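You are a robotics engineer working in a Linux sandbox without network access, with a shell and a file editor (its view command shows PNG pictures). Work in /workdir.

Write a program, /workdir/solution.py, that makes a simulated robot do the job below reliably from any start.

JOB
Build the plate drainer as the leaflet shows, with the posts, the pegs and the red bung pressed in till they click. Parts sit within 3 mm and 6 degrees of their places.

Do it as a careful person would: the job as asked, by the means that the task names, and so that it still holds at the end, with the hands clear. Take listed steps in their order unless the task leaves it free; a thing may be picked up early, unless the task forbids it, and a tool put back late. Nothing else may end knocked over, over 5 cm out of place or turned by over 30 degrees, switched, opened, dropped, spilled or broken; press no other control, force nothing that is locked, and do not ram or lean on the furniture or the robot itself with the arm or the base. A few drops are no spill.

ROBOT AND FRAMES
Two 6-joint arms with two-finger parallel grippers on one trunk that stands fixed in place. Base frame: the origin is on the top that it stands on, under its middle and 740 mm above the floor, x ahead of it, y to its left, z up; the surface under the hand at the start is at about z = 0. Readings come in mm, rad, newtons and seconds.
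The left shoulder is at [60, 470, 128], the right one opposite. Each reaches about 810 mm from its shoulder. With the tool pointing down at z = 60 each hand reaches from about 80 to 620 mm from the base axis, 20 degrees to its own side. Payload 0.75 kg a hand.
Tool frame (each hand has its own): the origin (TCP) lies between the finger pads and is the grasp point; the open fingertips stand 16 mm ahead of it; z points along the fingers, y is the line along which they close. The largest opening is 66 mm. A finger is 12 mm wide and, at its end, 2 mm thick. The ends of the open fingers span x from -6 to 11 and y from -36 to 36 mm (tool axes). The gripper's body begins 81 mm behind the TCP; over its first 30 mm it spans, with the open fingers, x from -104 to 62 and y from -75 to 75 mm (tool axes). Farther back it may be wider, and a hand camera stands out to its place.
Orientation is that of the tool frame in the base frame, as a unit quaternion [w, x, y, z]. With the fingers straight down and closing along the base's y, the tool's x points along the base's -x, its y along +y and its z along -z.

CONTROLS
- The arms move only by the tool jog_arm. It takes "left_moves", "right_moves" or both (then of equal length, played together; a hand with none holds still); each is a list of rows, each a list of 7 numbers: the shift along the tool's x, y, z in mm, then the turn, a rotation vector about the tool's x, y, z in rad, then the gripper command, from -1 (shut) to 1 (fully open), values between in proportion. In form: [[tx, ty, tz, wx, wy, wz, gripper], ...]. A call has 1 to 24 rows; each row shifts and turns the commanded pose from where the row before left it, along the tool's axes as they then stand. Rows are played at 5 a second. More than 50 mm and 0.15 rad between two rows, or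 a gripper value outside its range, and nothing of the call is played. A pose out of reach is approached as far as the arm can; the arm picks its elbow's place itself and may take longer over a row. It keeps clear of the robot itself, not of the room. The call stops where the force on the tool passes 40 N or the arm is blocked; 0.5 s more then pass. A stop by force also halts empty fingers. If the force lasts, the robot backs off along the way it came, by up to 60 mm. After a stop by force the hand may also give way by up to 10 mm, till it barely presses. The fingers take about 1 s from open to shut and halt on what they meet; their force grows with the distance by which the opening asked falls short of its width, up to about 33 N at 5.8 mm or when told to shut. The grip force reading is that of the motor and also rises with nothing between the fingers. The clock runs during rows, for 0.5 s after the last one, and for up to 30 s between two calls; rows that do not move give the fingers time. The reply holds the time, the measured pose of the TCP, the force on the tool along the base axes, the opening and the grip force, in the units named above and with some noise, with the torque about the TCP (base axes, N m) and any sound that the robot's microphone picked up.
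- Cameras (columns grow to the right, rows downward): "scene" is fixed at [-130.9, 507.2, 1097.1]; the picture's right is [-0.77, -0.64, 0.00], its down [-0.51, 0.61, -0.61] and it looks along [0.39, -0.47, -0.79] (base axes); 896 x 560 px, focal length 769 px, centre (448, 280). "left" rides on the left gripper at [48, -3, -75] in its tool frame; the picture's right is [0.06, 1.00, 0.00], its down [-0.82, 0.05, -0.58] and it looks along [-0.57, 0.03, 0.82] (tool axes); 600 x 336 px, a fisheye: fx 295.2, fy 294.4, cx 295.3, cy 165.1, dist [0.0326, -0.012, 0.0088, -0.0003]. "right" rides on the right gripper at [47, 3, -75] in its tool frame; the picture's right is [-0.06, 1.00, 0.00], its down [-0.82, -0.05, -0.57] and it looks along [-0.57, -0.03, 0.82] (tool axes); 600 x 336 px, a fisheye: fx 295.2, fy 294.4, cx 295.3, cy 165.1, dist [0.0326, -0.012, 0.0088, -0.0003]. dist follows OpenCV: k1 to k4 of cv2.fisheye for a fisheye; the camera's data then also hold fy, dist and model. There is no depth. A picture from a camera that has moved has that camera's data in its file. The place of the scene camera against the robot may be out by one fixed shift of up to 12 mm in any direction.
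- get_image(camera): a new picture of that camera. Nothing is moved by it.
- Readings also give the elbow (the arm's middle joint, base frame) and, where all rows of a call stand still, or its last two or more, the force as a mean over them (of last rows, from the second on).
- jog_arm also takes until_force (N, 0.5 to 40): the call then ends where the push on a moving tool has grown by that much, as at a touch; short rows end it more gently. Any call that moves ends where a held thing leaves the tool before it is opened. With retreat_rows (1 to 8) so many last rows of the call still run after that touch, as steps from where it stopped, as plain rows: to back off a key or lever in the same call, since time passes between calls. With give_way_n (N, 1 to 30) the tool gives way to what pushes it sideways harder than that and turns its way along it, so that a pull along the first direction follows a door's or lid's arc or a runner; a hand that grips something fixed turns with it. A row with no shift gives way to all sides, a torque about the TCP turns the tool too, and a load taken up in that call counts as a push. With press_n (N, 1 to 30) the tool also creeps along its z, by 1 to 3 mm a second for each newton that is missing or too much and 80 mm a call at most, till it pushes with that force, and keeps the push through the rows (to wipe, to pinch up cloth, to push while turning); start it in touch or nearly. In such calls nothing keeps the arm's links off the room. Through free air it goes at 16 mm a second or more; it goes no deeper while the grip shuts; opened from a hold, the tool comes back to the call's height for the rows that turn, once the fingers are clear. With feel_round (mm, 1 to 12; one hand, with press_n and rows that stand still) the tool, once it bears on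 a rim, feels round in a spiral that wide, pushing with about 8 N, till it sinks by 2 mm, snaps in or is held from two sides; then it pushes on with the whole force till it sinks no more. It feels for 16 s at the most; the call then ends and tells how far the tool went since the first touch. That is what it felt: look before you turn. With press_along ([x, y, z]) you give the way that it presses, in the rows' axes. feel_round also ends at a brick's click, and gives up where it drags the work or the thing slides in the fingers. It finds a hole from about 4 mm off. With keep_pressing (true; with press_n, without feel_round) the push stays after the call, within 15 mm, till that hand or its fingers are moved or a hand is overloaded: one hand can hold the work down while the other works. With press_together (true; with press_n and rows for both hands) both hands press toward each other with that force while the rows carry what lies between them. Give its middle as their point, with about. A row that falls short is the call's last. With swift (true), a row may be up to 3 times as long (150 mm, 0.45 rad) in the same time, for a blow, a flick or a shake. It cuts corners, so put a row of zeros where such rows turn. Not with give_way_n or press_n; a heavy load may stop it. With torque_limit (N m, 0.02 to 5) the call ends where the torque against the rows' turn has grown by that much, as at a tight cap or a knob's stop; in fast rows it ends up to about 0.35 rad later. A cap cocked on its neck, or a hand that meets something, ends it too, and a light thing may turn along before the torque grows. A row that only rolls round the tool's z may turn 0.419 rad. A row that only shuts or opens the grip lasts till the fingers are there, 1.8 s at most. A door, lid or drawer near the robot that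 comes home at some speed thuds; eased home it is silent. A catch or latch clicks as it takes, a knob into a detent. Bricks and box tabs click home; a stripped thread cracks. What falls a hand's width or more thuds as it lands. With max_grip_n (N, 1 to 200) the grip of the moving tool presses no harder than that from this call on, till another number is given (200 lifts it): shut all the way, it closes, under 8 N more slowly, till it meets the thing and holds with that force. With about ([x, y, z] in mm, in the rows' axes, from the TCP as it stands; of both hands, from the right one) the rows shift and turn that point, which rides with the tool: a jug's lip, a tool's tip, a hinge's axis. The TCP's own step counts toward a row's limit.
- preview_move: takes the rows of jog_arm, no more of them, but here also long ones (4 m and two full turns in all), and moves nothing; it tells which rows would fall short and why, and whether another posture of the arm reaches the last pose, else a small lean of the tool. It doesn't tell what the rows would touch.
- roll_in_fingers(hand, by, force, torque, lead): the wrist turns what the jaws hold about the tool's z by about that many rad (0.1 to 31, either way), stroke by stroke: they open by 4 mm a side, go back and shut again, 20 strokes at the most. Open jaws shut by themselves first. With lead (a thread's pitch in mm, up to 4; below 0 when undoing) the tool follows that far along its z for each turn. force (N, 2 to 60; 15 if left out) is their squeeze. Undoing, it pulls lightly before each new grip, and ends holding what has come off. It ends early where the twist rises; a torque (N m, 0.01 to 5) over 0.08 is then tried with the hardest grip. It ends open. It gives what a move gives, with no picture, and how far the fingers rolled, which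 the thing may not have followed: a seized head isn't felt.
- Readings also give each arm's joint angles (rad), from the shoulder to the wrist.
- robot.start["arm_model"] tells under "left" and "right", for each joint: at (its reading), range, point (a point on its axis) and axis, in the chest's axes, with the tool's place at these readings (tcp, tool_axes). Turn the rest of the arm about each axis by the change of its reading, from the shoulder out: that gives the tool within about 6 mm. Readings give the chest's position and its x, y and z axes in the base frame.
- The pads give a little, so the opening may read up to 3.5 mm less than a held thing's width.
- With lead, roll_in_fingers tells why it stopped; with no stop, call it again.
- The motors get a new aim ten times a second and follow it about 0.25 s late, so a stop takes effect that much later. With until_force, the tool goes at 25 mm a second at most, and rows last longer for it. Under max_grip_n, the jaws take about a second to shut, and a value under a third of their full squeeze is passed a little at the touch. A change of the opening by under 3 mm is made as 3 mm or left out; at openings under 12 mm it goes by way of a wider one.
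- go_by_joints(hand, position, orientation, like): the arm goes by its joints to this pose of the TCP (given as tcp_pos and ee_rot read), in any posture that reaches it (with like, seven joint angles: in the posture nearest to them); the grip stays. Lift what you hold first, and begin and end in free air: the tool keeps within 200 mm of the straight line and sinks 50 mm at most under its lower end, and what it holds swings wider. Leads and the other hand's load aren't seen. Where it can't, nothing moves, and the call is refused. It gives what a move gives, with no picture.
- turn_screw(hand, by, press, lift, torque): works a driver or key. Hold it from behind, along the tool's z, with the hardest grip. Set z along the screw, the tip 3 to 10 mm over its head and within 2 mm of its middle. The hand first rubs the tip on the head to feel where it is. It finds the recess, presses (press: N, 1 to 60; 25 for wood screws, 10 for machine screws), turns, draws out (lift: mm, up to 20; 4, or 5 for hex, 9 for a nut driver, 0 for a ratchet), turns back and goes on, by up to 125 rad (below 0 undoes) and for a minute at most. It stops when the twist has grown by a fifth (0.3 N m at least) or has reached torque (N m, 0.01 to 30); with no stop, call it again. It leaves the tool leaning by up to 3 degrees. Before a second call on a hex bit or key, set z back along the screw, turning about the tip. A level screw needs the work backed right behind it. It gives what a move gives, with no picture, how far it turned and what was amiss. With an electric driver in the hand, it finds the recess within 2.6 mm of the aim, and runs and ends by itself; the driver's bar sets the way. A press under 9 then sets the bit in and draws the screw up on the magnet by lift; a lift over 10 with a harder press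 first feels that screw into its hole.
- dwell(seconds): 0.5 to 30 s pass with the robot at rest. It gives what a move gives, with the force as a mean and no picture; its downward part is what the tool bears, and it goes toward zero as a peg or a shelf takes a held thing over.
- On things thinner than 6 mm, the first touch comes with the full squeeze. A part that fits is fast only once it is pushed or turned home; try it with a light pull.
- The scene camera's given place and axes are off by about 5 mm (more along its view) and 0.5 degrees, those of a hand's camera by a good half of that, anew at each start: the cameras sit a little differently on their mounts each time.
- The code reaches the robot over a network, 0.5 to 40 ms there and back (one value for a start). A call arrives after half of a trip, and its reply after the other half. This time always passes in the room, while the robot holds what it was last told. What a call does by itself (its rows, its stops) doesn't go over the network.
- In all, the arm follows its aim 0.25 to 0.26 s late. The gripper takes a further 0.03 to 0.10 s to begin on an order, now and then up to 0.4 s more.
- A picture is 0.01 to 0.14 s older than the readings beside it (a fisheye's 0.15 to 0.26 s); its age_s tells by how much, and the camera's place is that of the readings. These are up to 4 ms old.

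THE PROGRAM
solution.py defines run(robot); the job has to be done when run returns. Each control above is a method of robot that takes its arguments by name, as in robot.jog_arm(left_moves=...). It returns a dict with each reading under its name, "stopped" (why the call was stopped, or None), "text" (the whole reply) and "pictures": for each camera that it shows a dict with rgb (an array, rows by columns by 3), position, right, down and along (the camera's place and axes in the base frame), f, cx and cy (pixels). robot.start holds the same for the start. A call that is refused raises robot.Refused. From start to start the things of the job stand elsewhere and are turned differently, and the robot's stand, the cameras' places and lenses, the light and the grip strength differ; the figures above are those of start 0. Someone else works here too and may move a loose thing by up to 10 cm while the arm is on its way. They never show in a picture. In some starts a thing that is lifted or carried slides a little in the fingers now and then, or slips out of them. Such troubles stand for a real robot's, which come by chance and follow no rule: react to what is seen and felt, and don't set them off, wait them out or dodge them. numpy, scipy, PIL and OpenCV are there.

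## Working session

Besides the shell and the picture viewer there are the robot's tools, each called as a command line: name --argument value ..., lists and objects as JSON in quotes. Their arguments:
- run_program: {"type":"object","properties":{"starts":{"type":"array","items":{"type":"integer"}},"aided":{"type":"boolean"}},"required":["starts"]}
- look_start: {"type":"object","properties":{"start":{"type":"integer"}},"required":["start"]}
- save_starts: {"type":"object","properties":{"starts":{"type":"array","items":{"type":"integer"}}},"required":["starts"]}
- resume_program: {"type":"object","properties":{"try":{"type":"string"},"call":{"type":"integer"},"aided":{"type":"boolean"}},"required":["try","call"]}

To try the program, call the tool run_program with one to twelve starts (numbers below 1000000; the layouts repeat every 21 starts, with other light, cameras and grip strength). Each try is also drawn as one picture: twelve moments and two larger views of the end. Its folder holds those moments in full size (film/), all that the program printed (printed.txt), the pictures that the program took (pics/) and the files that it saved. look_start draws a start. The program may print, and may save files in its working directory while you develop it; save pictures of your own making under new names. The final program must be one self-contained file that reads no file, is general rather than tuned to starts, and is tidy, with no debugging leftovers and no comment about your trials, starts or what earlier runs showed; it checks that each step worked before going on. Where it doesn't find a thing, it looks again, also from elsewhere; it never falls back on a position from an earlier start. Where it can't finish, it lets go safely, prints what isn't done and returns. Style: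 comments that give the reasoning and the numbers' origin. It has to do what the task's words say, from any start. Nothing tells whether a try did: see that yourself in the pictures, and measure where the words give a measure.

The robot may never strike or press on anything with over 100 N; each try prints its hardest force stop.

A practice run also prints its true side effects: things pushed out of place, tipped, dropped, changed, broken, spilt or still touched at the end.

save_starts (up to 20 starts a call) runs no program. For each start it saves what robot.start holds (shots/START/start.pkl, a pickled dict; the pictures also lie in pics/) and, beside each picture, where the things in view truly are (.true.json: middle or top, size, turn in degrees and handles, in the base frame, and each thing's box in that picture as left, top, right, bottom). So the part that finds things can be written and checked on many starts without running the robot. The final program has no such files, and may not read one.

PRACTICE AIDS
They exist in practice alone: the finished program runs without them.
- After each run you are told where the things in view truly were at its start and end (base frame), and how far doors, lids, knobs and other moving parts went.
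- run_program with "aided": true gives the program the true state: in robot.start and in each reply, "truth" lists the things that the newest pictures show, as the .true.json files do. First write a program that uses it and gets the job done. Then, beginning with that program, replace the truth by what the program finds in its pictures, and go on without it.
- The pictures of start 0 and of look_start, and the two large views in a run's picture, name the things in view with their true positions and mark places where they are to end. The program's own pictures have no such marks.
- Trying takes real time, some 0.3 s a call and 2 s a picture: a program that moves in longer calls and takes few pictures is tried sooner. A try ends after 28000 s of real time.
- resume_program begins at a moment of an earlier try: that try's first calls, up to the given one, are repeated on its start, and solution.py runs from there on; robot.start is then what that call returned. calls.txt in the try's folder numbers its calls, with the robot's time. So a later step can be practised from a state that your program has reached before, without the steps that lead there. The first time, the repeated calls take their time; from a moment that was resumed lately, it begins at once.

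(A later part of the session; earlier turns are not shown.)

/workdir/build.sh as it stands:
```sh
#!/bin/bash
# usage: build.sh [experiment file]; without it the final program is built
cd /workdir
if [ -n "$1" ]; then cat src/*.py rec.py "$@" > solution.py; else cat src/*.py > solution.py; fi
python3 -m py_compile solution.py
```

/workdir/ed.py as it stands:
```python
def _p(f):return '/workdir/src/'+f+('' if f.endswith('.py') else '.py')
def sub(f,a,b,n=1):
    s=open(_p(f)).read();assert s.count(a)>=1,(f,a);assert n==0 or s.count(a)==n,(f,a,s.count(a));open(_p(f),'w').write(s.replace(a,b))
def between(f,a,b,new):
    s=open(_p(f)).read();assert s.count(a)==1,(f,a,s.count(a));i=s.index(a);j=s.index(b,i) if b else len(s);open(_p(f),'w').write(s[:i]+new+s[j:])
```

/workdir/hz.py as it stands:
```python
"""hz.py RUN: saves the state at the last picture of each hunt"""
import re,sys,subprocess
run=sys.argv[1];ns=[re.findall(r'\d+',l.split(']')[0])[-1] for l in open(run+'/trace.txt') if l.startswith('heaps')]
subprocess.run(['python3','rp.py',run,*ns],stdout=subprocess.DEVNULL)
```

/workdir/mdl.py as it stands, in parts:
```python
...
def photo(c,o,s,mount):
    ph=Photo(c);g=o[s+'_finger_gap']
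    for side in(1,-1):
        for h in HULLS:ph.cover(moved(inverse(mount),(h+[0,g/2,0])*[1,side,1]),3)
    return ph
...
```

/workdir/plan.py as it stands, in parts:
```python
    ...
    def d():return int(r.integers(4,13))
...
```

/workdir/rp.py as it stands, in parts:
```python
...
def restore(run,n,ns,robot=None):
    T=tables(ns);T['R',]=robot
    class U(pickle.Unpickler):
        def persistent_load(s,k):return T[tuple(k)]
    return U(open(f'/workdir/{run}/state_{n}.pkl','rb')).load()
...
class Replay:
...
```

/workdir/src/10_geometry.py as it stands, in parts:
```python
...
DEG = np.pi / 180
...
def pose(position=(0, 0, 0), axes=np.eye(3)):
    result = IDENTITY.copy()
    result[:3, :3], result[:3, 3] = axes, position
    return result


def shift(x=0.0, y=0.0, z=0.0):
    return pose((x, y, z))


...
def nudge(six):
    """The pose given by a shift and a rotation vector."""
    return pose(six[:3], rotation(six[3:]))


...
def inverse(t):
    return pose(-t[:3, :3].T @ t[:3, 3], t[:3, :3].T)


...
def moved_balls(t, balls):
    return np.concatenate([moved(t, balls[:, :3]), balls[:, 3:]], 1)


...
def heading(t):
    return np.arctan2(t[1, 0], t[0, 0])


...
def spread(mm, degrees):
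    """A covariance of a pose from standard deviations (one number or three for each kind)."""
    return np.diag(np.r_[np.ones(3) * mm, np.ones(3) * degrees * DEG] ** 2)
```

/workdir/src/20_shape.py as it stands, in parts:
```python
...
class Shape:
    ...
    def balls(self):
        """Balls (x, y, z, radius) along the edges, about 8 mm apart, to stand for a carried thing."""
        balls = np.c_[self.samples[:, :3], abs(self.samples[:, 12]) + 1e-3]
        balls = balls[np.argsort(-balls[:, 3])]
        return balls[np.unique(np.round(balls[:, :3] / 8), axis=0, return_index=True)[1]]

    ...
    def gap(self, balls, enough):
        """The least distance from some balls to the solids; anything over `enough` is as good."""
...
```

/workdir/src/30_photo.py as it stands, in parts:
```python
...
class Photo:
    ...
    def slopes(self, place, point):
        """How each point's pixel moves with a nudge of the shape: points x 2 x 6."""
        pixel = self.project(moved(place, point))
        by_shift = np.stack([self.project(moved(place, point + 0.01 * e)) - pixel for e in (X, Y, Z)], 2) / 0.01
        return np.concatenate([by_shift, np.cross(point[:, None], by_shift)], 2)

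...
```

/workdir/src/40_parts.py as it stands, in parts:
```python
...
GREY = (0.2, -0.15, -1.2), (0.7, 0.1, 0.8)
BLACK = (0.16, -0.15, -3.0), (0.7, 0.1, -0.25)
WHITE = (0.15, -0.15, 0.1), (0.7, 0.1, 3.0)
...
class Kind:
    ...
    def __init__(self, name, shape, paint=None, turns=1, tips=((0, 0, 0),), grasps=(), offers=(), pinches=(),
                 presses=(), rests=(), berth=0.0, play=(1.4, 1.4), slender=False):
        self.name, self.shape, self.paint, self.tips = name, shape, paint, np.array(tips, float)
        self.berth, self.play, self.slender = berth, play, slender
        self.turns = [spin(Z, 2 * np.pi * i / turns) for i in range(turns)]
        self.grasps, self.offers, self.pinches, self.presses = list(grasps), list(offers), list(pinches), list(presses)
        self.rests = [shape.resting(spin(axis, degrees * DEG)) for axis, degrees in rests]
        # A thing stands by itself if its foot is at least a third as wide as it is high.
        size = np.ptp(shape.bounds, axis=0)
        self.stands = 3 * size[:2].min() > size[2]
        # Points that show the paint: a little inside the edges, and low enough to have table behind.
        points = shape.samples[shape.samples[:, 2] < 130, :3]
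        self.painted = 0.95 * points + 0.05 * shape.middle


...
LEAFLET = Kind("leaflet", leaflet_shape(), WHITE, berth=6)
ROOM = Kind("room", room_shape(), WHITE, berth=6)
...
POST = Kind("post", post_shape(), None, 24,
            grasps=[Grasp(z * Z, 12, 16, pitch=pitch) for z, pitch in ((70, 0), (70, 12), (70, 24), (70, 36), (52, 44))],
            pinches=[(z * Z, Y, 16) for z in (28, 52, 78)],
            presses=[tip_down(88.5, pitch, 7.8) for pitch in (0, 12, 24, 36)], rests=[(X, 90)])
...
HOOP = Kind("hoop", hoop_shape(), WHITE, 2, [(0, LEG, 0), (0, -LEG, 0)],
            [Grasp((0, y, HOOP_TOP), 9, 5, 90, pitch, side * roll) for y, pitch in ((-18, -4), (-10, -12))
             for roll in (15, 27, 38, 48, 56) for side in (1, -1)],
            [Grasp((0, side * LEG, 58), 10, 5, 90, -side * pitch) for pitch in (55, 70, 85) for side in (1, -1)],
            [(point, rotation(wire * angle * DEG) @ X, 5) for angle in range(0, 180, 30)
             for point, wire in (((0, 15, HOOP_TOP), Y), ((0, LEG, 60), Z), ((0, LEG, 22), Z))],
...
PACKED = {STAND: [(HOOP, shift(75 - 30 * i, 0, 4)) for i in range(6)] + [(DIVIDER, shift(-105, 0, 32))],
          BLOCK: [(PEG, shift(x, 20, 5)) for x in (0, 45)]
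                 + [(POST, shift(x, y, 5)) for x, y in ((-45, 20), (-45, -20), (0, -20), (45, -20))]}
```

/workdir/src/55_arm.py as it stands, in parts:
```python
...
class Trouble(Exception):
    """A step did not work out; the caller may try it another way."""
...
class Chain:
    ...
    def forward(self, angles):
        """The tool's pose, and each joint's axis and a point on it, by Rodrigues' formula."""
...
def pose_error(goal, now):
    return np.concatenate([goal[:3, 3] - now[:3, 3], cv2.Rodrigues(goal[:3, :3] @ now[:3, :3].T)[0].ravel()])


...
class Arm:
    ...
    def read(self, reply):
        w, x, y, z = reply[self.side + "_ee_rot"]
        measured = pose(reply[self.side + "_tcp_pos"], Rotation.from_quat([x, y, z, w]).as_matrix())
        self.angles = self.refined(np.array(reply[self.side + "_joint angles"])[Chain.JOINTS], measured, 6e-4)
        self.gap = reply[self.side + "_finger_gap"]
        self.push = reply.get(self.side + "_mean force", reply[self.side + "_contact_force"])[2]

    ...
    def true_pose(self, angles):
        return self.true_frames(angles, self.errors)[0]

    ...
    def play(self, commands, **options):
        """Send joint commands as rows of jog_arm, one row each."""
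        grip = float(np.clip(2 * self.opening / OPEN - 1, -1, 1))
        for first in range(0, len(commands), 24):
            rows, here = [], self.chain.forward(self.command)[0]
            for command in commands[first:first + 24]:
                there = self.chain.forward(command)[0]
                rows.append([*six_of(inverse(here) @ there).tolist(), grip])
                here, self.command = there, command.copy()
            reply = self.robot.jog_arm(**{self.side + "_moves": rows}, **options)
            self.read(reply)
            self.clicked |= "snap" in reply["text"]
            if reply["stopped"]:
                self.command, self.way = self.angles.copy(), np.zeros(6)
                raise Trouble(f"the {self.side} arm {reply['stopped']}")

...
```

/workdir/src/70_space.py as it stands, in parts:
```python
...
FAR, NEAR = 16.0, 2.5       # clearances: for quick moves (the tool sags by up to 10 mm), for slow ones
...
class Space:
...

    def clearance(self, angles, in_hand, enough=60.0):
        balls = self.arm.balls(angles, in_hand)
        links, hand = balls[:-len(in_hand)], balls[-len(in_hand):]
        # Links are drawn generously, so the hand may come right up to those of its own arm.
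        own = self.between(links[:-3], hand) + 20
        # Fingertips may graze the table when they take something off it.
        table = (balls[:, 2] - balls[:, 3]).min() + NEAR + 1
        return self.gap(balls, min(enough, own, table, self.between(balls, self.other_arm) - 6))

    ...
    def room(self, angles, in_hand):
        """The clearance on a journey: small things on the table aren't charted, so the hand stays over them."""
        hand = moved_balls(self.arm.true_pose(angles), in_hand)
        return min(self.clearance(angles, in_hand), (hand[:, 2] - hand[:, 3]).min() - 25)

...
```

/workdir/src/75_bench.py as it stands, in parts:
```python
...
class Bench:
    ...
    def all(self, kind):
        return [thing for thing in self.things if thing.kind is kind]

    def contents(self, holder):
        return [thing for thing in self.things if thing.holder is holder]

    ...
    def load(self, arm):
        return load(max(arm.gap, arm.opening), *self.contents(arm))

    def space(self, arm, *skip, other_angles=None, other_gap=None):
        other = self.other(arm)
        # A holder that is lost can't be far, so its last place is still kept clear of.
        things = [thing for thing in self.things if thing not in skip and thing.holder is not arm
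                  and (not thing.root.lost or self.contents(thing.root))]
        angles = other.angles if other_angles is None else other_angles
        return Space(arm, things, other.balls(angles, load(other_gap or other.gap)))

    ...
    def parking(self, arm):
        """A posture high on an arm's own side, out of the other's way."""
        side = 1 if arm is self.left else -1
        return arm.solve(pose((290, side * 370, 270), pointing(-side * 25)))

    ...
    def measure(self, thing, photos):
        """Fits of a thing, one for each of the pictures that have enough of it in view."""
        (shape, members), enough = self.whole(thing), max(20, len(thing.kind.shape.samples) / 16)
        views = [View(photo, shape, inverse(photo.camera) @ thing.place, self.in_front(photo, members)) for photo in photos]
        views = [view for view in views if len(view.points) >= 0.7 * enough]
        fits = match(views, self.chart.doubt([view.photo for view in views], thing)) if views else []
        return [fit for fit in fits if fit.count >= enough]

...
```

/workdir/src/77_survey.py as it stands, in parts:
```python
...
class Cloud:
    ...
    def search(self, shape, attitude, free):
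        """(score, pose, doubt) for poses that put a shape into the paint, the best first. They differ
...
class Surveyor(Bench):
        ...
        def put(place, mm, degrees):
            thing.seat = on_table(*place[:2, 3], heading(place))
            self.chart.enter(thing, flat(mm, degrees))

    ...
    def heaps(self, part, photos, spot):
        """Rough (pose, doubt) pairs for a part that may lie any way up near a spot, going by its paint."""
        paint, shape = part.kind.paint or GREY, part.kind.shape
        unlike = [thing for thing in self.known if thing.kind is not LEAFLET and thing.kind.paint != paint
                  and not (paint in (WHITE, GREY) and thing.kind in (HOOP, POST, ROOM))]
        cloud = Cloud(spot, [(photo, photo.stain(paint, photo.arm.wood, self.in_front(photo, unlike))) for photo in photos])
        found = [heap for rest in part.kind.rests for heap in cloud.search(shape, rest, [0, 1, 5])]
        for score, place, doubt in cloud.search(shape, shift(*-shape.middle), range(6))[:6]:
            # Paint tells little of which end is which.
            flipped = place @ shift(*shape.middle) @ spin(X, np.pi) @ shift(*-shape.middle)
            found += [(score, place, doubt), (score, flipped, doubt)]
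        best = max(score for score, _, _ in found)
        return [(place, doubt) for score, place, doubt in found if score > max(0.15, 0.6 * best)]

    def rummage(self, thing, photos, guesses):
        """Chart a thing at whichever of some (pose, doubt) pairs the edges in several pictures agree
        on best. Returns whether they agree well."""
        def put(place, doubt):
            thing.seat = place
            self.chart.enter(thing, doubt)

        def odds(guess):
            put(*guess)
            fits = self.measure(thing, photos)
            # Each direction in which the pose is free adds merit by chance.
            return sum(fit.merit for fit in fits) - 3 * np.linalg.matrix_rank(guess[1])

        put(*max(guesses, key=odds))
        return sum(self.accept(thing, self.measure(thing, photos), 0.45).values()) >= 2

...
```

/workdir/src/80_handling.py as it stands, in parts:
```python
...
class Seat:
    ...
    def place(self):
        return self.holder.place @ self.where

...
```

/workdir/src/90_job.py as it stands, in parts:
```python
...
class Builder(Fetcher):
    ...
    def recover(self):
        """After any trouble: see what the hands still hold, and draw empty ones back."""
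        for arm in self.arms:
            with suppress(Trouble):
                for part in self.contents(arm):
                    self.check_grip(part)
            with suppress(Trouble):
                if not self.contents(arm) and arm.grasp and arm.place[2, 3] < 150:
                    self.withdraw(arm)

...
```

View /workdir/v/a.png

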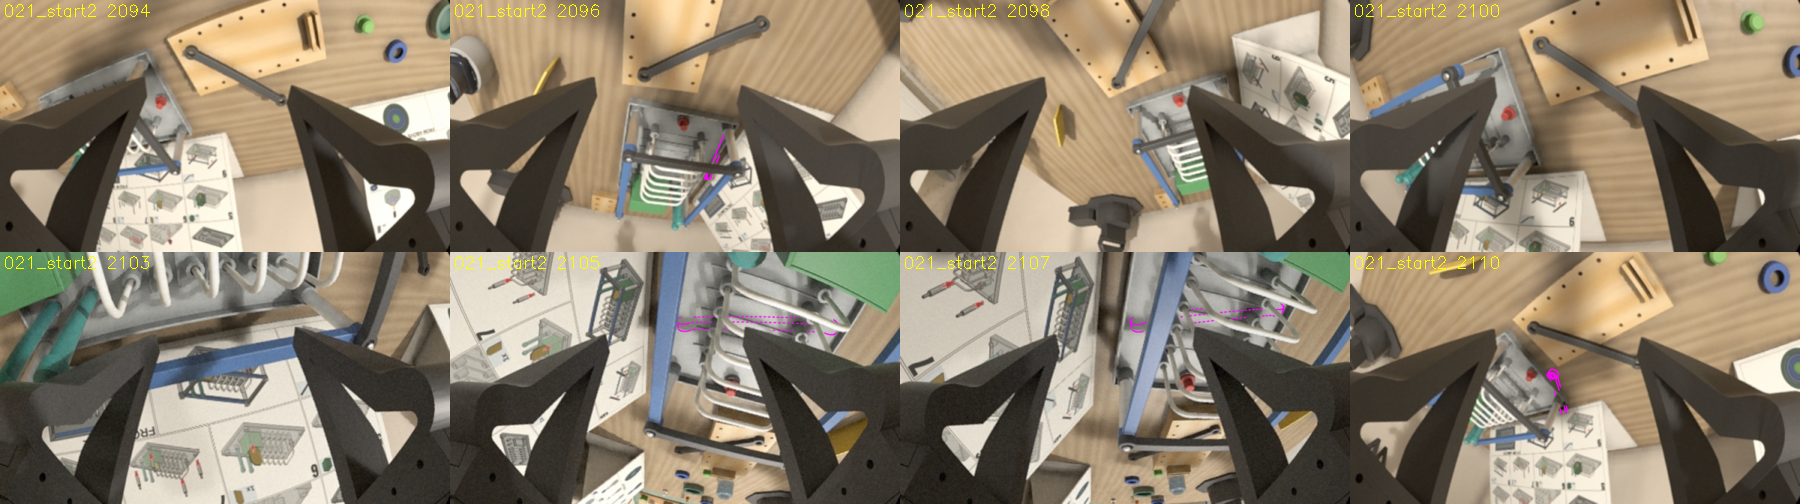

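```bash
cd /workdir && (for s in 2 13; do python3 hz.py runs/021_start$s; done > /dev/null 2>&1 &); python3 rp.py runs/021_start7 140 142 143 144 | tail -1; cat > t28.py <<'E'
import dv,rp
from dv import *
run='runs/021_start7';R=rp.Replay('/workdir/'+run)
for n in range(139,146):
    k,a,o=R.rec[n];print(n,k,{x:len(y) for x,y in a.items() if 'moves' in x},o.get('left_tcp_pos'),o.get('left_joint angles'),o.get('left_contact_force'))
B=rp.restore(run,143,vars(dv),R);a=B.left;sp=B.space(a);q0=a.angles;q1=B.parking(a)
print(q0,q1)
rows=R.rec[143][1]['left_moves'];print(len(rows))
q=a.angles.copy()
route=sp.route(q1,B.load(a),FAR);print(route)
for w0,w1 in zip([q0]+route,route):
  for s in np.linspace(0,1,9):
    q=w0+(w1-w0)*s;balls=a.balls(q,B.load(a));near=min(((t.kind.shape.gap(moved_balls(inverse(t.place),balls),90),t.kind.name) for t in B.things))
    print(a.true_pose(q)[:3,3].round(),q.round(2),near)
a.read(R.rec[143][2]);print(a.place[:3,3],a.angles)
E
python3 t28.py
```

```text
real 81 rss 278 cpu 77
139 jog_arm {'right_moves': 3} [306.9, -67.6, 82.2] [1.452, 0.862, 0.0, 1.101, -1.216, 1.323, 1.834] [-0.9, 5.9, 1.7]
140 jog_arm {'right_moves': 2} [306.9, -67.7, 82.2] [1.452, 0.862, 0.0, 1.101, -1.216, 1.323, 1.834] [-0.8, 5.1, 1.4]
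141 jog_arm {'right_moves': 5} [306.9, -67.8, 82.1] [1.452, 0.862, 0.0, 1.101, -1.216, 1.323, 1.834] [-1.2, 5.1, 2.5]
142 jog_arm {'left_moves': 24} [314.7, -33.0, 216.9] [1.335, 0.494, 0.0, 1.096, -0.749, 1.285, 1.484] [3.6, -13.7, 2.0]
143 jog_arm {'left_moves': 14} [319.2, 12.5, 119.2] [1.114, 0.375, 0.0, 1.471, -0.194, 0.937, 1.52] [-4.1, 8.4, -1.0]
144 jog_arm {'right_moves': 2} [319.5, 12.7, 118.9] [1.115, 0.377, 0.0, 1.47, -0.197, 0.939, 1.522] [-3.2, 7.2, -0.6]
145 jog_arm {'right_moves': 5} [319.6, 12.5, 119.0] [1.115, 0.377, 0.0, 1.47, -0.197, 0.939, 1.522] [-2.3, 6.4, -0.1]
[ 1.34  0.49  1.1  -0.75  1.28  1.48] [ 0.43 -0.34  1.78 -0.04  1.72 -0.05]
14
[array([ 1.34,  0.34,  1.1 , -0.75,  1.28,  1.48]), array([ 0.43, -0.34,  1.78, -0.04,  1.72, -0.05])]
[310. -32. 214.] [ 1.34  0.49  1.1  -0.75  1.28  1.48] (90, 'base')
[310. -30. 224.] [ 1.34  0.48  1.1  -0.75  1.28  1.48] (90, 'base')
[310. -28. 235.] [ 1.34  0.46  1.1  -0.75  1.28  1.48] (90, 'base')
[309. -26. 245.] [ 1.34  0.44  1.1  -0.75  1.28  1.48] (90, 'base')
[309. -24. 255.] [ 1.34  0.42  1.1  -0.75  1.28  1.48] (90, 'base')
[308. -21. 265.] [ 1.34  0.4   1.1  -0.75  1.28  1.48] (90, 'base')
[307. -19. 275.] [ 1.34  0.38  1.1  -0.75  1.28  1.48] (90, 'base')
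[307. -16. 285.] [ 1.34  0.36  1.1  -0.75  1.28  1.48] (90, 'base')
[306. -13. 295.] [ 1.34  0.34  1.1  -0.75  1.28  1.48] (90, 'base')
[306. -13. 295.] [ 1.34  0.34  1.1  -0.75  1.28  1.48] (90, 'base')
[338.  44. 293.] [ 1.22  0.26  1.18 -0.66  1.34  1.29] (90, 'base')
[358. 101. 291.] [ 1.11  0.17  1.27 -0.57  1.39  1.1 ] (90, 'base')
[367. 158. 288.] [ 1.    0.09  1.35 -0.48  1.45  0.91] (90, 'base')
[367. 212. 285.] [ 0.88  0.    1.44 -0.39  1.5   0.72] (90, 'base')
[357. 261. 282.] [ 0.77 -0.08  1.52 -0.3   1.56  0.53] (90, 'base')
[340. 304. 278.] [ 0.66 -0.17  1.61 -0.22  1.61  0.34] (90, 'base')
[317. 341. 274.] [ 0.55 -0.25  1.69 -0.13  1.66  0.15] (90, 'base')
[290. 370. 270.] [ 0.43 -0.34  1.78 -0.04  1.72 -0.05] (90, 'base')
[315.25  12.6  120.24] [ 1.11  0.38  1.47 -0.19  0.94  1.52]
```

```bash
cd /workdir && cat > t28.py <<'E'
import dv,rp
from dv import *
run='runs/021_start7';R=rp.Replay('/workdir/'+run)
B=rp.restore(run,142,vars(dv),R);a=B.left
here=a.chain.forward(a.angles)[0];q=a.angles.copy()
for n in (142,143):
    print([l for l in R.rec[n][2]['text'].split('\n') if not l.startswith(('left_','right','chest'))])
    for i,r in enumerate(R.rec[n][1]['left_moves']):
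        here=here@nudge(np.array(r[:6]))
        for _ in range(5):t,J=a.chain.slopes(q);q=q+np.linalg.lstsq(J,pose_error(here,t),rcond=None)[0]
        print(n,i+1,here[:3,3].round(),q.round(2))
    a.read(R.rec[n][2]);print('read',a.angles,a.chain.forward(a.angles)[0][:3,3])
print(B.right.place[:3,3],B.right.angles)
E
python3 t28.py
```

```text
['clock: 260.9', 'left hand out of reach, approached as far as the arm can: row 8 (row 8: the arm would meet the other arm; short by 5.0 mm and 0.0 rad)', "left joints allow a turn about the tool's z of: [1.571, 0.0]"]
142 1 [294. -79.  88.] [ 1.46  0.84  1.08 -1.15  1.29  1.86]
142 2 [281. -92.  96.] [ 1.47  0.82  1.05 -1.08  1.25  1.89]
142 3 [ 267. -105.  105.] [ 1.49  0.8   1.03 -1.01  1.21  1.92]
142 4 [ 267. -105.  105.] [ 1.49  0.8   1.03 -1.01  1.21  1.92]
142 5 [283. -88. 138.] [ 1.45  0.72  1.04 -0.94  1.23  1.8 ]
142 6 [296. -69. 169.] [ 1.41  0.63  1.06 -0.87  1.25  1.69]
142 7 [307. -48. 199.] [ 1.37  0.55  1.08 -0.8   1.28  1.57]
142 8 [316. -26. 229.] [ 1.33  0.47  1.09 -0.73  1.3   1.46]
142 9 [321.  -2. 257.] [ 1.29  0.39  1.11 -0.66  1.33  1.34]
142 10 [324.  22. 284.] [ 1.25  0.3   1.13 -0.59  1.35  1.22]
142 11 [325.  46. 311.] [ 1.21  0.22  1.14 -0.53  1.38  1.11]
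142 12 [322.  72. 336.] [ 1.17  0.14  1.16 -0.46  1.4   0.99]
142 13 [317.  97. 360.] [ 1.13  0.06  1.18 -0.39  1.43  0.88]
142 14 [310. 122. 383.] [ 1.09 -0.03  1.19 -0.32  1.45  0.76]
142 15 [299. 147. 405.] [ 1.06 -0.11  1.21 -0.25  1.48  0.65]
142 16 [286. 172. 425.] [ 1.02 -0.19  1.23 -0.18  1.5   0.53]
142 17 [270. 197. 444.] [ 0.98 -0.27  1.24 -0.12  1.52  0.42]
142 18 [252. 221. 461.] [ 0.95 -0.36  1.26 -0.05  1.55  0.31]
142 19 [231. 244. 477.] [ 0.91 -0.44  1.28  0.02  1.57  0.2 ]
142 20 [208. 265. 490.] [ 0.88 -0.52  1.29  0.08  1.59  0.09]
142 21 [182. 286. 501.] [ 0.86 -0.6   1.31  0.13  1.61 -0.02]
142 22 [155. 306. 510.] [ 0.89 -0.68  1.33  0.15  1.63 -0.1 ]
142 23 [126. 323. 517.] [-197.26  -25.18   51.84  159.18  -71.65   30.4 ]
142 24 [ 95. 339. 521.] [-197.35  -25.83   51.63  158.24  -71.73   28.84]
read [ 1.34  0.49  1.1  -0.75  1.28  1.48] [314.7  -32.91 216.91]
['clock: 263.2', "left joints allow a turn about the tool's z of: [4.538, -1.396]", 'stops so far: 1, the hardest at 63 N', 'stopped in row 10 (left hand): the force on the tool passed its limit at 63 N (the readings are from after the stop); the commanded pose is now the measured one']
143 1 [ 62. 353. 522.] [-197.33  -25.76   51.65  158.31  -71.72   28.83]
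143 2 [ 62. 353. 522.] [-197.33  -25.76   51.65  158.31  -71.72   28.83]
143 3 [ 94. 343. 505.] [-197.41  -25.85   51.68  158.4   -71.75   28.93]
143 4 [123. 335. 486.] [-198.28  -25.94   51.72  159.07  -71.31   28.95]
143 5 [151. 330. 465.] [-228.82  -30.55   63.89  195.43  -67.4    17.23]
143 6 [177. 328. 442.] [-228.67  -33.01   67.14  194.54  -68.05   15.52]
143 7 [200. 328. 418.] [-228.73  -30.69   65.    194.51  -68.33   15.62]
143 8 [221. 331. 394.] [-228.74  -32.99   67.34  194.54  -68.46   15.67]
143 9 [240. 335. 369.] [-228.8   -30.79   65.19  194.53  -68.61   15.71]
143 10 [256. 342. 343.] [-228.82  -33.12   67.3   194.66  -68.5    15.64]
143 11 [269. 351. 318.] [-228.85  -30.98   65.2   194.7   -68.63   15.65]
143 12 [280. 361. 294.] [-228.86  -33.27   67.22  194.79  -68.45   15.65]
143 13 [288. 373. 270.] [-229.09  -31.17   65.22  194.87  -68.64   15.41]
143 14 [288. 373. 270.] [-232.05  -32.06   64.76  194.27  -67.25   13.21]
read [ 1.11  0.38  1.47 -0.19  0.94  1.52] [319.2   12.53 119.26]
[399.26 -56.28  94.61] [ 0.92  0.73  0.91 -0.08  1.49 -0.19]
```

```bash
cd /workdir && python3 - <<'E'
import pickle,glob,re,collections
C=collections.Counter()
for f in sorted(glob.glob('runs/0[12]*/log.pkl')):
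    L=pickle.load(open(f,'rb'))
    for i,(n,k,o) in enumerate(L):
        for l in (o.get('text') or '').split('\n'):
            if l.startswith(('left_','right_','clock','chest','left joints allow','right joints allow','stops so','heard')) or not l:continue
            key=re.sub(r'[-\d.]+','#',l)[:110];C[key]+=1
            if 'out of reach' in l:print(f[5:-8],i,len(k.get('left_moves',k.get('right_moves',[]))),l[:10],l[58:])
for k,v in C.most_common(20):print(v,k)
E
```

```text
011_start35 222 2 right hand  row 1 (row 1: the arm can't take that pose from this posture; short by 0.0 mm and 0.052 rad)
021_start7 142 24 left hand  row 8 (row 8: the arm would meet the other arm; short by 5.0 mm and 0.0 rad)
8802 taken
169 hardest press of base, trunk or arm so far: # N
5 stopped in row # (right hand): the held thing left the tool; the commanded pose is now the measured one
3 stopped in row # (left hand): the held thing left the tool; the commanded pose is now the measured one
2 stopped in row # (left hand): the force on the tool passed its limit at # N (the readings are from after the s
2 the right upper arm leant on something, up to # N
1 stopped in row # (right hand): the force on the tool passed its limit at # N (the readings are from after the 
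1 right hand out of reach, approached as far as the arm can: row # (row #: the arm can't take that pose from thi
1 left hand out of reach, approached as far as the arm can: row # (row #: the arm would meet the other arm; shor
```

```bash
cd /workdir && python3 - <<'E'
import pickle,glob,re,collections
for f in sorted(glob.glob('runs/0[12]*/log.pkl')):
    L=pickle.load(open(f,'rb'))
    for i,(n,k,o) in enumerate(L):
        for l in (o.get('text') or '').split('\n'):
            if 'leant' in l or 'passed its limit' in l:print(f[5:-8],i,l[:110],o['right_joint angles'],o['right_elbow'],o['right_tcp_pos'])
E
cat >> t28.py <<'E'
sp=B.space(a);q=np.array([1.33,0.47,1.09,-0.73,1.3,1.46])
b=a.balls(q,B.load(a));D=cdist(b[:,:3],sp.other_arm[:,:3])-b[:,3:]-sp.other_arm[:,3];i,j=np.unravel_index(D.argmin(),D.shape);print(D.min(),i,j,b[i],sp.other_arm[j],len(b))
r=B.right;e0,e1=a.errors.copy(),r.errors.copy();a.errors*=0;r.errors*=0
sp=B.space(a);b=a.balls(q,B.load(a));D=cdist(b[:,:3],sp.other_arm[:,:3])-b[:,3:]-sp.other_arm[:,3];i,j=np.unravel_index(D.argmin(),D.shape);print('nominal',D.min(),i,j,b[i],sp.other_arm[j])
E
python3 t28.py | tail -2
```

```text
010_start14 53 stopped in row 4 (right hand): the force on the tool passed its limit at 40 N (the readings are from after the [0.485, 0.354, 0.0, 1.532, 0.035, 1.157, -1.78] [201.0, -395.2, 389.1] [467.8, -247.1, 96.9]
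017_start83 96 stopped in row 3 (left hand): the force on the tool passed its limit at 40 N (the readings are from after the  [1.107, 0.059, 0.0, 2.461, -2.407, 0.543, 2.649] [95.0, -401.0, 424.0] [306.9, -131.4, 85.0]
019_start10 301 the right upper arm leant on something, up to 31 N [1.703, -0.41, 0.0, 2.314, -0.29, 1.356, -0.674] [69.0, -534.0, 427.0] [89.0, -266.6, 137.9]
019_start10 302 the right upper arm leant on something, up to 31 N [1.824, -0.133, 0.0, 1.674, -0.086, 1.887, 1.756] [55.0, -451.2, 433.1] [9.7, -211.4, 251.0]
021_start7 143 stopped in row 10 (left hand): the force on the tool passed its limit at 63 N (the readings are from after the [0.906, 0.721, 0.0, 0.911, -0.084, 1.492, -0.173] [209.8, -279.1, 314.0] [409.7, -50.6, 96.3]
28.257167006500744 12 82 [319.62   5.41 209.28   1.56] [353.45 -15.35 188.45  15.  ] 101
nominal 12.872111519633648 69 9 [285.88 -71.92 284.2   12.95] [ 336.08 -105.26  298.     36.  ]
```

```bash
cd /workdir && python3 rp.py runs/019_start10 299 301 302 | tail -1; cat > t29.py <<'E'
import dv,rp
from dv import *
run='runs/019_start10';R=rp.Replay('/workdir/'+run)
for n in range(297,304):
    k,a,o=R.rec[n];print(n,k,{x:len(y) for x,y in a.items() if 'moves' in x},o.get('right_tcp_pos'),o.get('right_joint angles'),o.get('right_elbow'))
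B=rp.restore(run,301,vars(dv),R);a=B.right;print(B.all(ROOM)[0].place[:3,3],heading(B.all(ROOM)[0].place)/DEG,a.errors[:6],a.errors[6:12]/DEG)
here=a.chain.forward(a.angles)[0];q=a.angles.copy()
for n in (301,302):
    for i,r in enumerate(R.rec[n][1].get('right_moves',[])):
        here=here@nudge(np.array(r[:6]))
        for _ in range(5):t,J=a.chain.slopes(q);q=q+np.linalg.lstsq(J,pose_error(here,t),rcond=None)[0]
        b=a.balls(q,B.load(a));near=min(((t.kind.shape.gap(moved_balls(inverse(t.place),b[:12]),90),t.kind.name) for t in B.things))
        if i%2==0:print(n,i+1,here[:3,3].round(),q.round(2),b[3].round(),near)
E
python3 t29.py
```

```text
real 91 rss 304 cpu 88
297 jog_arm {'right_moves': 3} [102.2, -267.5, 86.3] [1.644, -0.351, 0.0, 2.457, -0.321, 1.121, -0.674] [63.0, -517.0, 429.7]
298 jog_arm {'right_moves': 2} [102.2, -267.5, 86.3] [1.644, -0.351, 0.0, 2.456, -0.321, 1.121, -0.674] [63.0, -517.0, 429.7]
299 jog_arm {'right_moves': 2} [102.2, -267.5, 86.4] [1.644, -0.351, 0.0, 2.456, -0.321, 1.121, -0.674] [63.0, -517.0, 429.7]
300 jog_arm {'right_moves': 2} [102.2, -267.5, 86.3] [1.644, -0.351, 0.0, 2.456, -0.321, 1.121, -0.674] [63.0, -517.0, 429.7]
301 jog_arm {'right_moves': 5} [89.0, -266.6, 137.9] [1.703, -0.41, 0.0, 2.314, -0.29, 1.356, -0.674] [69.0, -534.0, 427.0]
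302 jog_arm {'right_moves': 19} [9.7, -211.4, 251.0] [1.824, -0.133, 0.0, 1.674, -0.086, 1.887, 1.756] [55.0, -451.2, 433.1]
303 jog_arm {'right_moves': 2} [9.8, -211.4, 251.1] [1.824, -0.131, 0.0, 1.674, -0.087, 1.887, 1.756] [55.0, -451.2, 433.1]
[ 744.85 -581.32    0.  ] 0.1063849807739824 [-4.47 -0.41 -1.35 -0.   -0.   -0.  ] [ 0.8   0.28 -1.14 -1.97 -0.05  0.47]
301 1 [  96. -264.  103.] [ 1.67 -0.38  2.41 -0.31  1.18 -0.68] [  67. -579.  406.   50.] (np.float64(-36.42401445256621), 'room')
301 3 [  86. -264.  132.] [ 1.71 -0.42  2.34 -0.29  1.3  -0.68] [  73. -589.  401.   50.] (np.float64(-46.42998945049601), 'room')
301 5 [  82. -263.  146.] [ 1.73 -0.43  2.3  -0.28  1.36 -0.67] [  76. -592.  400.   50.] (np.float64(-49.764274152138796), 'room')
302 1 [  78. -260.  152.] [ 1.74 -0.42  2.26 -0.27  1.39 -0.53] [  76. -588.  402.   50.] (np.float64(-45.12499712023032), 'room')
302 3 [  71. -252.  164.] [ 1.75 -0.38  2.19 -0.25  1.45 -0.26] [  75. -578.  405.   50.] (np.float64(-35.756224708944615), 'room')
302 5 [  63. -245.  176.] [ 1.76 -0.35  2.12 -0.22  1.51  0.  ] [  75. -569.  409.   50.] (np.float64(-26.27928754396578), 'room')
302 7 [  55. -238.  188.] [ 1.76 -0.31  2.05 -0.2   1.56  0.27] [  74. -559.  412.   50.] (np.float64(-16.708532877150333), 'room')
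302 9 [  47. -232.  200.] [ 1.77 -0.28  1.98 -0.18  1.62  0.54] [  72. -550.  415.   50.] (np.float64(-7.05825315448476), 'room')
302 11 [  39. -226.  212.] [ 1.78 -0.25  1.91 -0.15  1.68  0.81] [  71. -540.  418.   50.] (np.float64(2.657310755193066), 'room')
302 13 [  30. -221.  224.] [ 1.79 -0.21  1.84 -0.13  1.74  1.08] [  69. -530.  420.   50.] (np.float64(12.423978391498622), 'room')
302 15 [  22. -216.  235.] [ 1.8  -0.18  1.77 -0.11  1.8   1.35] [  67. -520.  422.   50.] (np.float64(22.22764783892501), 'room')
302 17 [  13. -212.  247.] [ 1.81 -0.15  1.7  -0.08  1.86  1.62] [  65. -511.  423.   50.] (np.float64(32.05432172294712), 'room')
302 19 [   9. -210.  252.] [ 1.82 -0.13  1.66 -0.07  1.89  1.76] [  64. -506.  424.   50.] (np.float64(36.97194779852606), 'room')
```

```bash
cd /workdir && n=$(grep -n "#30[0-3] " runs/019_start10/trace.txt | head -1 | cut -d: -f1); sed -n "$((n-22)),$((n+3))p" runs/019_start10/trace.txt | cut -c1-160; grep -c "berth" runs/019_start10/solution.py
```

```text
    271 [-0.7  0.   6.3] F [1.3 0.7 3.8] gap 14.4 lag [-1  9  3  5 -2 -6] 
    272 [-0.1  0.   4.5] F [1.2 0.5 3.9] gap 14.4 lag [-4  8  5  5 -2 -5] 
    273 [-0.   0.3  1.1] F [1.1 2.  4.6] gap 14.4 lag [ 0  4 10 -2 -8  4] 
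    274 [ 0.1  0.4 -0.4] F [1.3 0.6 4.2] gap 14.4 lag [ 2  5  9 -4 -7  6] 
    275 [-0.2 -0.4 -4.6] F [3.1 1.8 3.2] gap 14.4 lag [ 3  7  0 -1  6  5] 
    276 [-0.2 -0.3 -7.6] F [ 1.2 -0.4  3.1] gap 14.4 lag [ 3 11  7 -2 -6 -3] 
    277 [ -0.1  -0.3 -11.3] F [1.4 0.3 3.3] gap 14.4 lag [ 3  6 10 -2 -8 -3] 
< lower [-0.13 -0.28  6.7 ]
> press right 33 13 #278 t=450.0 cpu=95
    278 [-0.6 -0.6 -3.1 -0.  -0.1  0.2] F [2.8 1.  4.2] gap 14.4 lag [ 2 11  4 -1  7  1] 
    279 [-0.9 -0.7 -4.7 -0.2  0.1  0.2] F [1.9 0.4 9.6] gap 14.4 lag [ 1 14  7 -1  8  2] 
    280 [-0.7 -0.7 -5.8 -0.2  0.   0.2] F [ 3.9  1.4 14.9] gap 14.4 lag [ 1 20  9  1 12  2] heard: snap
    281 [-0.6 -0.6 -5.7 -0.2  0.   0.2] F [ 1.  -1.3  5.3] gap 14.4 lag [ 0  8 -3  4 12  1] 
< fit True
> install long rail #284 t=458.1 cpu=95
> pick right long rail grasp[4]  #284 t=458.1 cpu=96
> reach_for right long rail grasp[4]  #285 t=464.4 cpu=96
   [287] r long rail n=123 s=0.78 [-1.9  1.8  0.5] [0.  0.1 0.1] 
< reach_for [-0.03 -0.47 -0.24  0.    0.   -0.  ]
DROP long rail [ 107.75 -263.2    72.04]
> recover #299 t=483.9 cpu=96
    301 right the right upper arm leant on something, up to 31 N | hardest press of base, trunk or arm so far: 31 N
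> hunt long rail #302 t=487.8 cpu=97
    302 right the right upper arm leant on something, up to 31 N | hardest press of base, trunk or arm so far: 31 N
    303 right hardest press of base, trunk or arm so far: 31 N
    305 right hardest press of base, trunk or arm so far: 31 N
12
```

```bash
cd /workdir && python3 - <<'E'
import pickle
L=pickle.load(open('runs/021_start7/log.pkl','rb'));print([k for k in L[142][2] if k not in L[141][2]], L[142][2]['stopped'])
E
cat > e.py <<'E'
from ed import *
sub('55_arm','''            if reply["stopped"]:
                self.command, self.way = self.angles.copy(), np.zeros(6)
                raise Trouble(f"the {self.side} arm {reply['stopped']}")''','''            # A row that falls short also ends the call, and the rows after it would start from the wrong place.
            if reply["stopped"] or "out of reach" in reply["text"] or abs(self.angles - self.command).max() > 0.2:
                self.command, self.way = self.angles.copy(), np.zeros(6)
                raise Trouble(f"the {self.side} arm {reply['stopped'] or 'fell short of its way'}")''')
sub('70_space','''    def clearance(self, angles, in_hand, enough=60.0):''','''    def clearance(self, angles, in_hand, enough=60.0, apart=6.0):''')
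sub('70_space','''self.between(balls, self.other_arm) - 6))''','''self.between(balls, self.other_arm) - apart))''')
sub('70_space','''        """The clearance on a journey: small things on the table aren't charted, so the hand stays over them."""
        hand = moved_balls(self.arm.true_pose(angles), in_hand)
        return min(self.clearance(angles, in_hand), (hand[:, 2] - hand[:, 3]).min() - 25)''','''        """The clearance on a journey. Small things on the table aren't charted, so the hand stays over
        them; and the robot guards the other arm by its own readings, which are up to 20 mm out."""
        hand = moved_balls(self.arm.true_pose(angles), in_hand)
        return min(self.clearance(angles, in_hand, apart=25), (hand[:, 2] - hand[:, 3]).min() - 25)''')
sub('90_job','''        """After any trouble: see what the hands still hold, and draw empty ones back."""''','''        """After any trouble: see what the hands still hold, and draw empty ones back from what they are close to."""''')
sub('90_job','''                if not self.contents(arm) and arm.grasp and arm.place[2, 3] < 150:
''','''                hand = moved_balls(arm.place, self.load(arm))
                if not self.contents(arm) and arm.grasp and min(self.space(arm).gap(hand, FAR), *hand[:, 2]) < FAR / 2:
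''')
sub('77_survey','''        unlike = [thing for thing in self.known if thing.kind is not LEAFLET and thing.kind.paint != paint
                  and not (paint in (WHITE, GREY) and thing.kind in (HOOP, POST, ROOM))]
''','''        # Light and shade make any colourless thing look like any other, and a leaflet pictures all the parts.
        alike = (None, BLACK, GREY, WHITE) if paint in (BLACK, GREY, WHITE) else (paint,)
        unlike = [thing for thing in self.known
                  if thing.kind in PACKED or (thing.kind is not LEAFLET and thing.kind.paint not in alike)]
''')
between('77_survey','''        for score, place, doubt in cloud.search(shape, shift(*-shape.middle), range(6))[:6]:''','''        best = max(score''','''        found += cloud.search(shape, shift(*-shape.middle), range(6))[:8]
''')
sub('77_survey','''        put(*max(guesses, key=odds))
        return sum(''','''        best = max(guesses, key=odds)
        if thing.kind.grasps:
            # Paint and outline are much the same for a part that is turned over: try those ways too.
            put(*best)
            fit, shape = max(self.measure(thing, photos), key=lambda fit: fit.merit, default=None), thing.kind.shape
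            place = fit.photo.camera @ fit.place if fit else best[0]
            best = max([best] + [(place @ turn, spread(4, 5)) for turn in thing.kind.overturns], key=odds)
        put(*best)
        return sum(''')
sub('77_survey','''            fit, shape = max(self.measure(thing, photos), key=lambda fit: fit.merit, default=None), thing.kind.shape
''','''            fit = max(self.measure(thing, photos), key=lambda fit: fit.merit, default=None)
''')
sub('40_parts','''        # Points that show the paint''','''        # The turns by right angles about its middle that leave its box much the same.
        self.overturns = [shift(*shape.middle) @ pose(axes=axes) @ shift(*-shape.middle)
                          for axes in Rotation.create_group("O").as_matrix() if (abs(axes @ size) < 1.6 * size).all()]
        # Points that show the paint''')
E
python3 e.py; ./build.sh none.py; head -12 dv.py; ls runs/021_start2/state* runs/021_start13/state* | wc -l; pgrep -f rp.py
```

```text
['left hand out of reach, approached as far as the arm can', "left joints allow a turn about the tool's z of"] None
"""Offline helpers."""
import glob,json,pickle,time,sys
for _f in sorted(glob.glob('/workdir/src/*.py')): exec(compile(open(_f).read(),_f,'exec'))
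np.set_printoptions(suppress=True,linewidth=200,precision=2)
def loadpic(png):
    c=json.load(open(png[:-4]+'.json'));c['rgb']=cv2.imread(png)[...,::-1];return c
def campose(c): return pose(c['position'],Rotation.from_matrix(np.array([c['right'],c['down'],c['along']]).T).as_matrix())
def toolpose(o,side):
    q=o[side+'_ee_rot'];return pose(o[side+'_tcp_pos'],Rotation.from_quat([*q[1:],q[0]]).as_matrix())
def runpics(run):
    log=pickle.load(open(run+'/log.pkl','rb'));last=log[0][2];out=[]
    for i,(n,k,o) in enumerate(log):
5
21333ls: cannot access 'runs/021_start13/state*': No such file or directory
```

```bash
cd /workdir && cat > e.py <<'E'
from ed import *
sub('40_parts','''if (abs(axes @ size) < 1.6 * size).all()]''','''if (abs(axes @ size) < size + 30).all()]''')
sub('40_parts','''that leave its box much the same.''','''that change its box by less than 30 mm.''')
E
python3 e.py; timeout 500 python3 t25.py '021_start2' 2>&1 | cut -c1-210
```

```text
021_start2 bung 78 56 True rank 3 [201. -28.  12.] tilt 0 hd -52 [0.73 0.69 0.64] T ([209.0, -26.0, 13.0], -78.0, 0) 2+18s
021_start2 bung 86 56 True rank 3 [201. -28.  12.] tilt 0 hd 127 [0.77 0.54 0.76 0.66] T ([209.0, -26.0, 13.0], -78.0, 0) 1+28s
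021_start2 caddy 431 55 True rank 6 [ 365. -363.   49.] tilt 77 hd 38 [0.65 0.83 0.8  0.73] T ([375.0, -359.0, 50.0], -141.0, 77) 1+26s
021_start2 caddy 439 55 True rank 6 [ 363. -362.   49.] tilt 76 hd -142 [0.7  0.73 0.84 0.71] T ([375.0, -359.0, 50.0], -141.0, 77) 1+29s
021_start2 long rail 1898 25 True rank 3 [ 216. -216.    5.] tilt 0 hd 64 [0.78 0.78 0.79 0.75] T ([225.0, -214.0, 5.0], 64.0, 0) 1+16s
021_start2 long rail 1906 29 True rank 3 [ 216. -215.    5.] tilt 0 hd -116 [0.75 0.84 0.82 0.81] T ([225.0, -214.0, 5.0], 64.0, 0) 1+19s
021_start2 long rail 1966 32 True rank 3 [256.  42.   5.] tilt 0 hd -83 [0.63 0.87 0.76 0.82] T ([264.0, 48.0, 5.0], 97.0, 180) 1+15s
021_start2 long rail 1975 32 True rank 3 [256.  44.   5.] tilt 0 hd -83 [0.73 0.8  0.78 0.75] T ([264.0, 48.0, 5.0], 97.0, 180) 1+20s
021_start2 short rail 2035 24 True rank 3 [471.  84.   5.] tilt 0 hd 100 [0.47 0.66 0.74 0.59] T ([478.0, 88.0, 5.0], -79.0, 0) 1+14s
021_start2 short rail 2043 24 True rank 3 [470.  86.   5.] tilt 0 hd -80 [0.46 0.74 0.77 0.7 ] T ([478.0, 88.0, 5.0], -79.0, 0) 2+17s
021_start2 short rail 2094 18 True rank 6 [385.  98.  37.] tilt 2 hd 42 [0.72 0.71 0.53 0.69] T ([393.0, 100.0, 37.0], -138.0, 0) 1+10s
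021_start2 short rail 2103 nothing [ 504. -138.    8.] ([414.0, -45.0, 113.0], 0.0, 0)
021_start2 short rail 2110 10 True rank 6 [384.  99.  37.] tilt 3 hd 42 [0.72 0.71 0.6  0.72] T ([393.0, 100.0, 37.0], -138.0, 0) 1+7s
021_start2 short rail 2119 nothing [505. -59.   8.] ([414.0, -45.0, 113.0], 0.0, 0)
021_start2 short rail 2126 nothing [ 338. -101.   31.] ([414.0, -45.0, 113.0], 0.0, 0)
```

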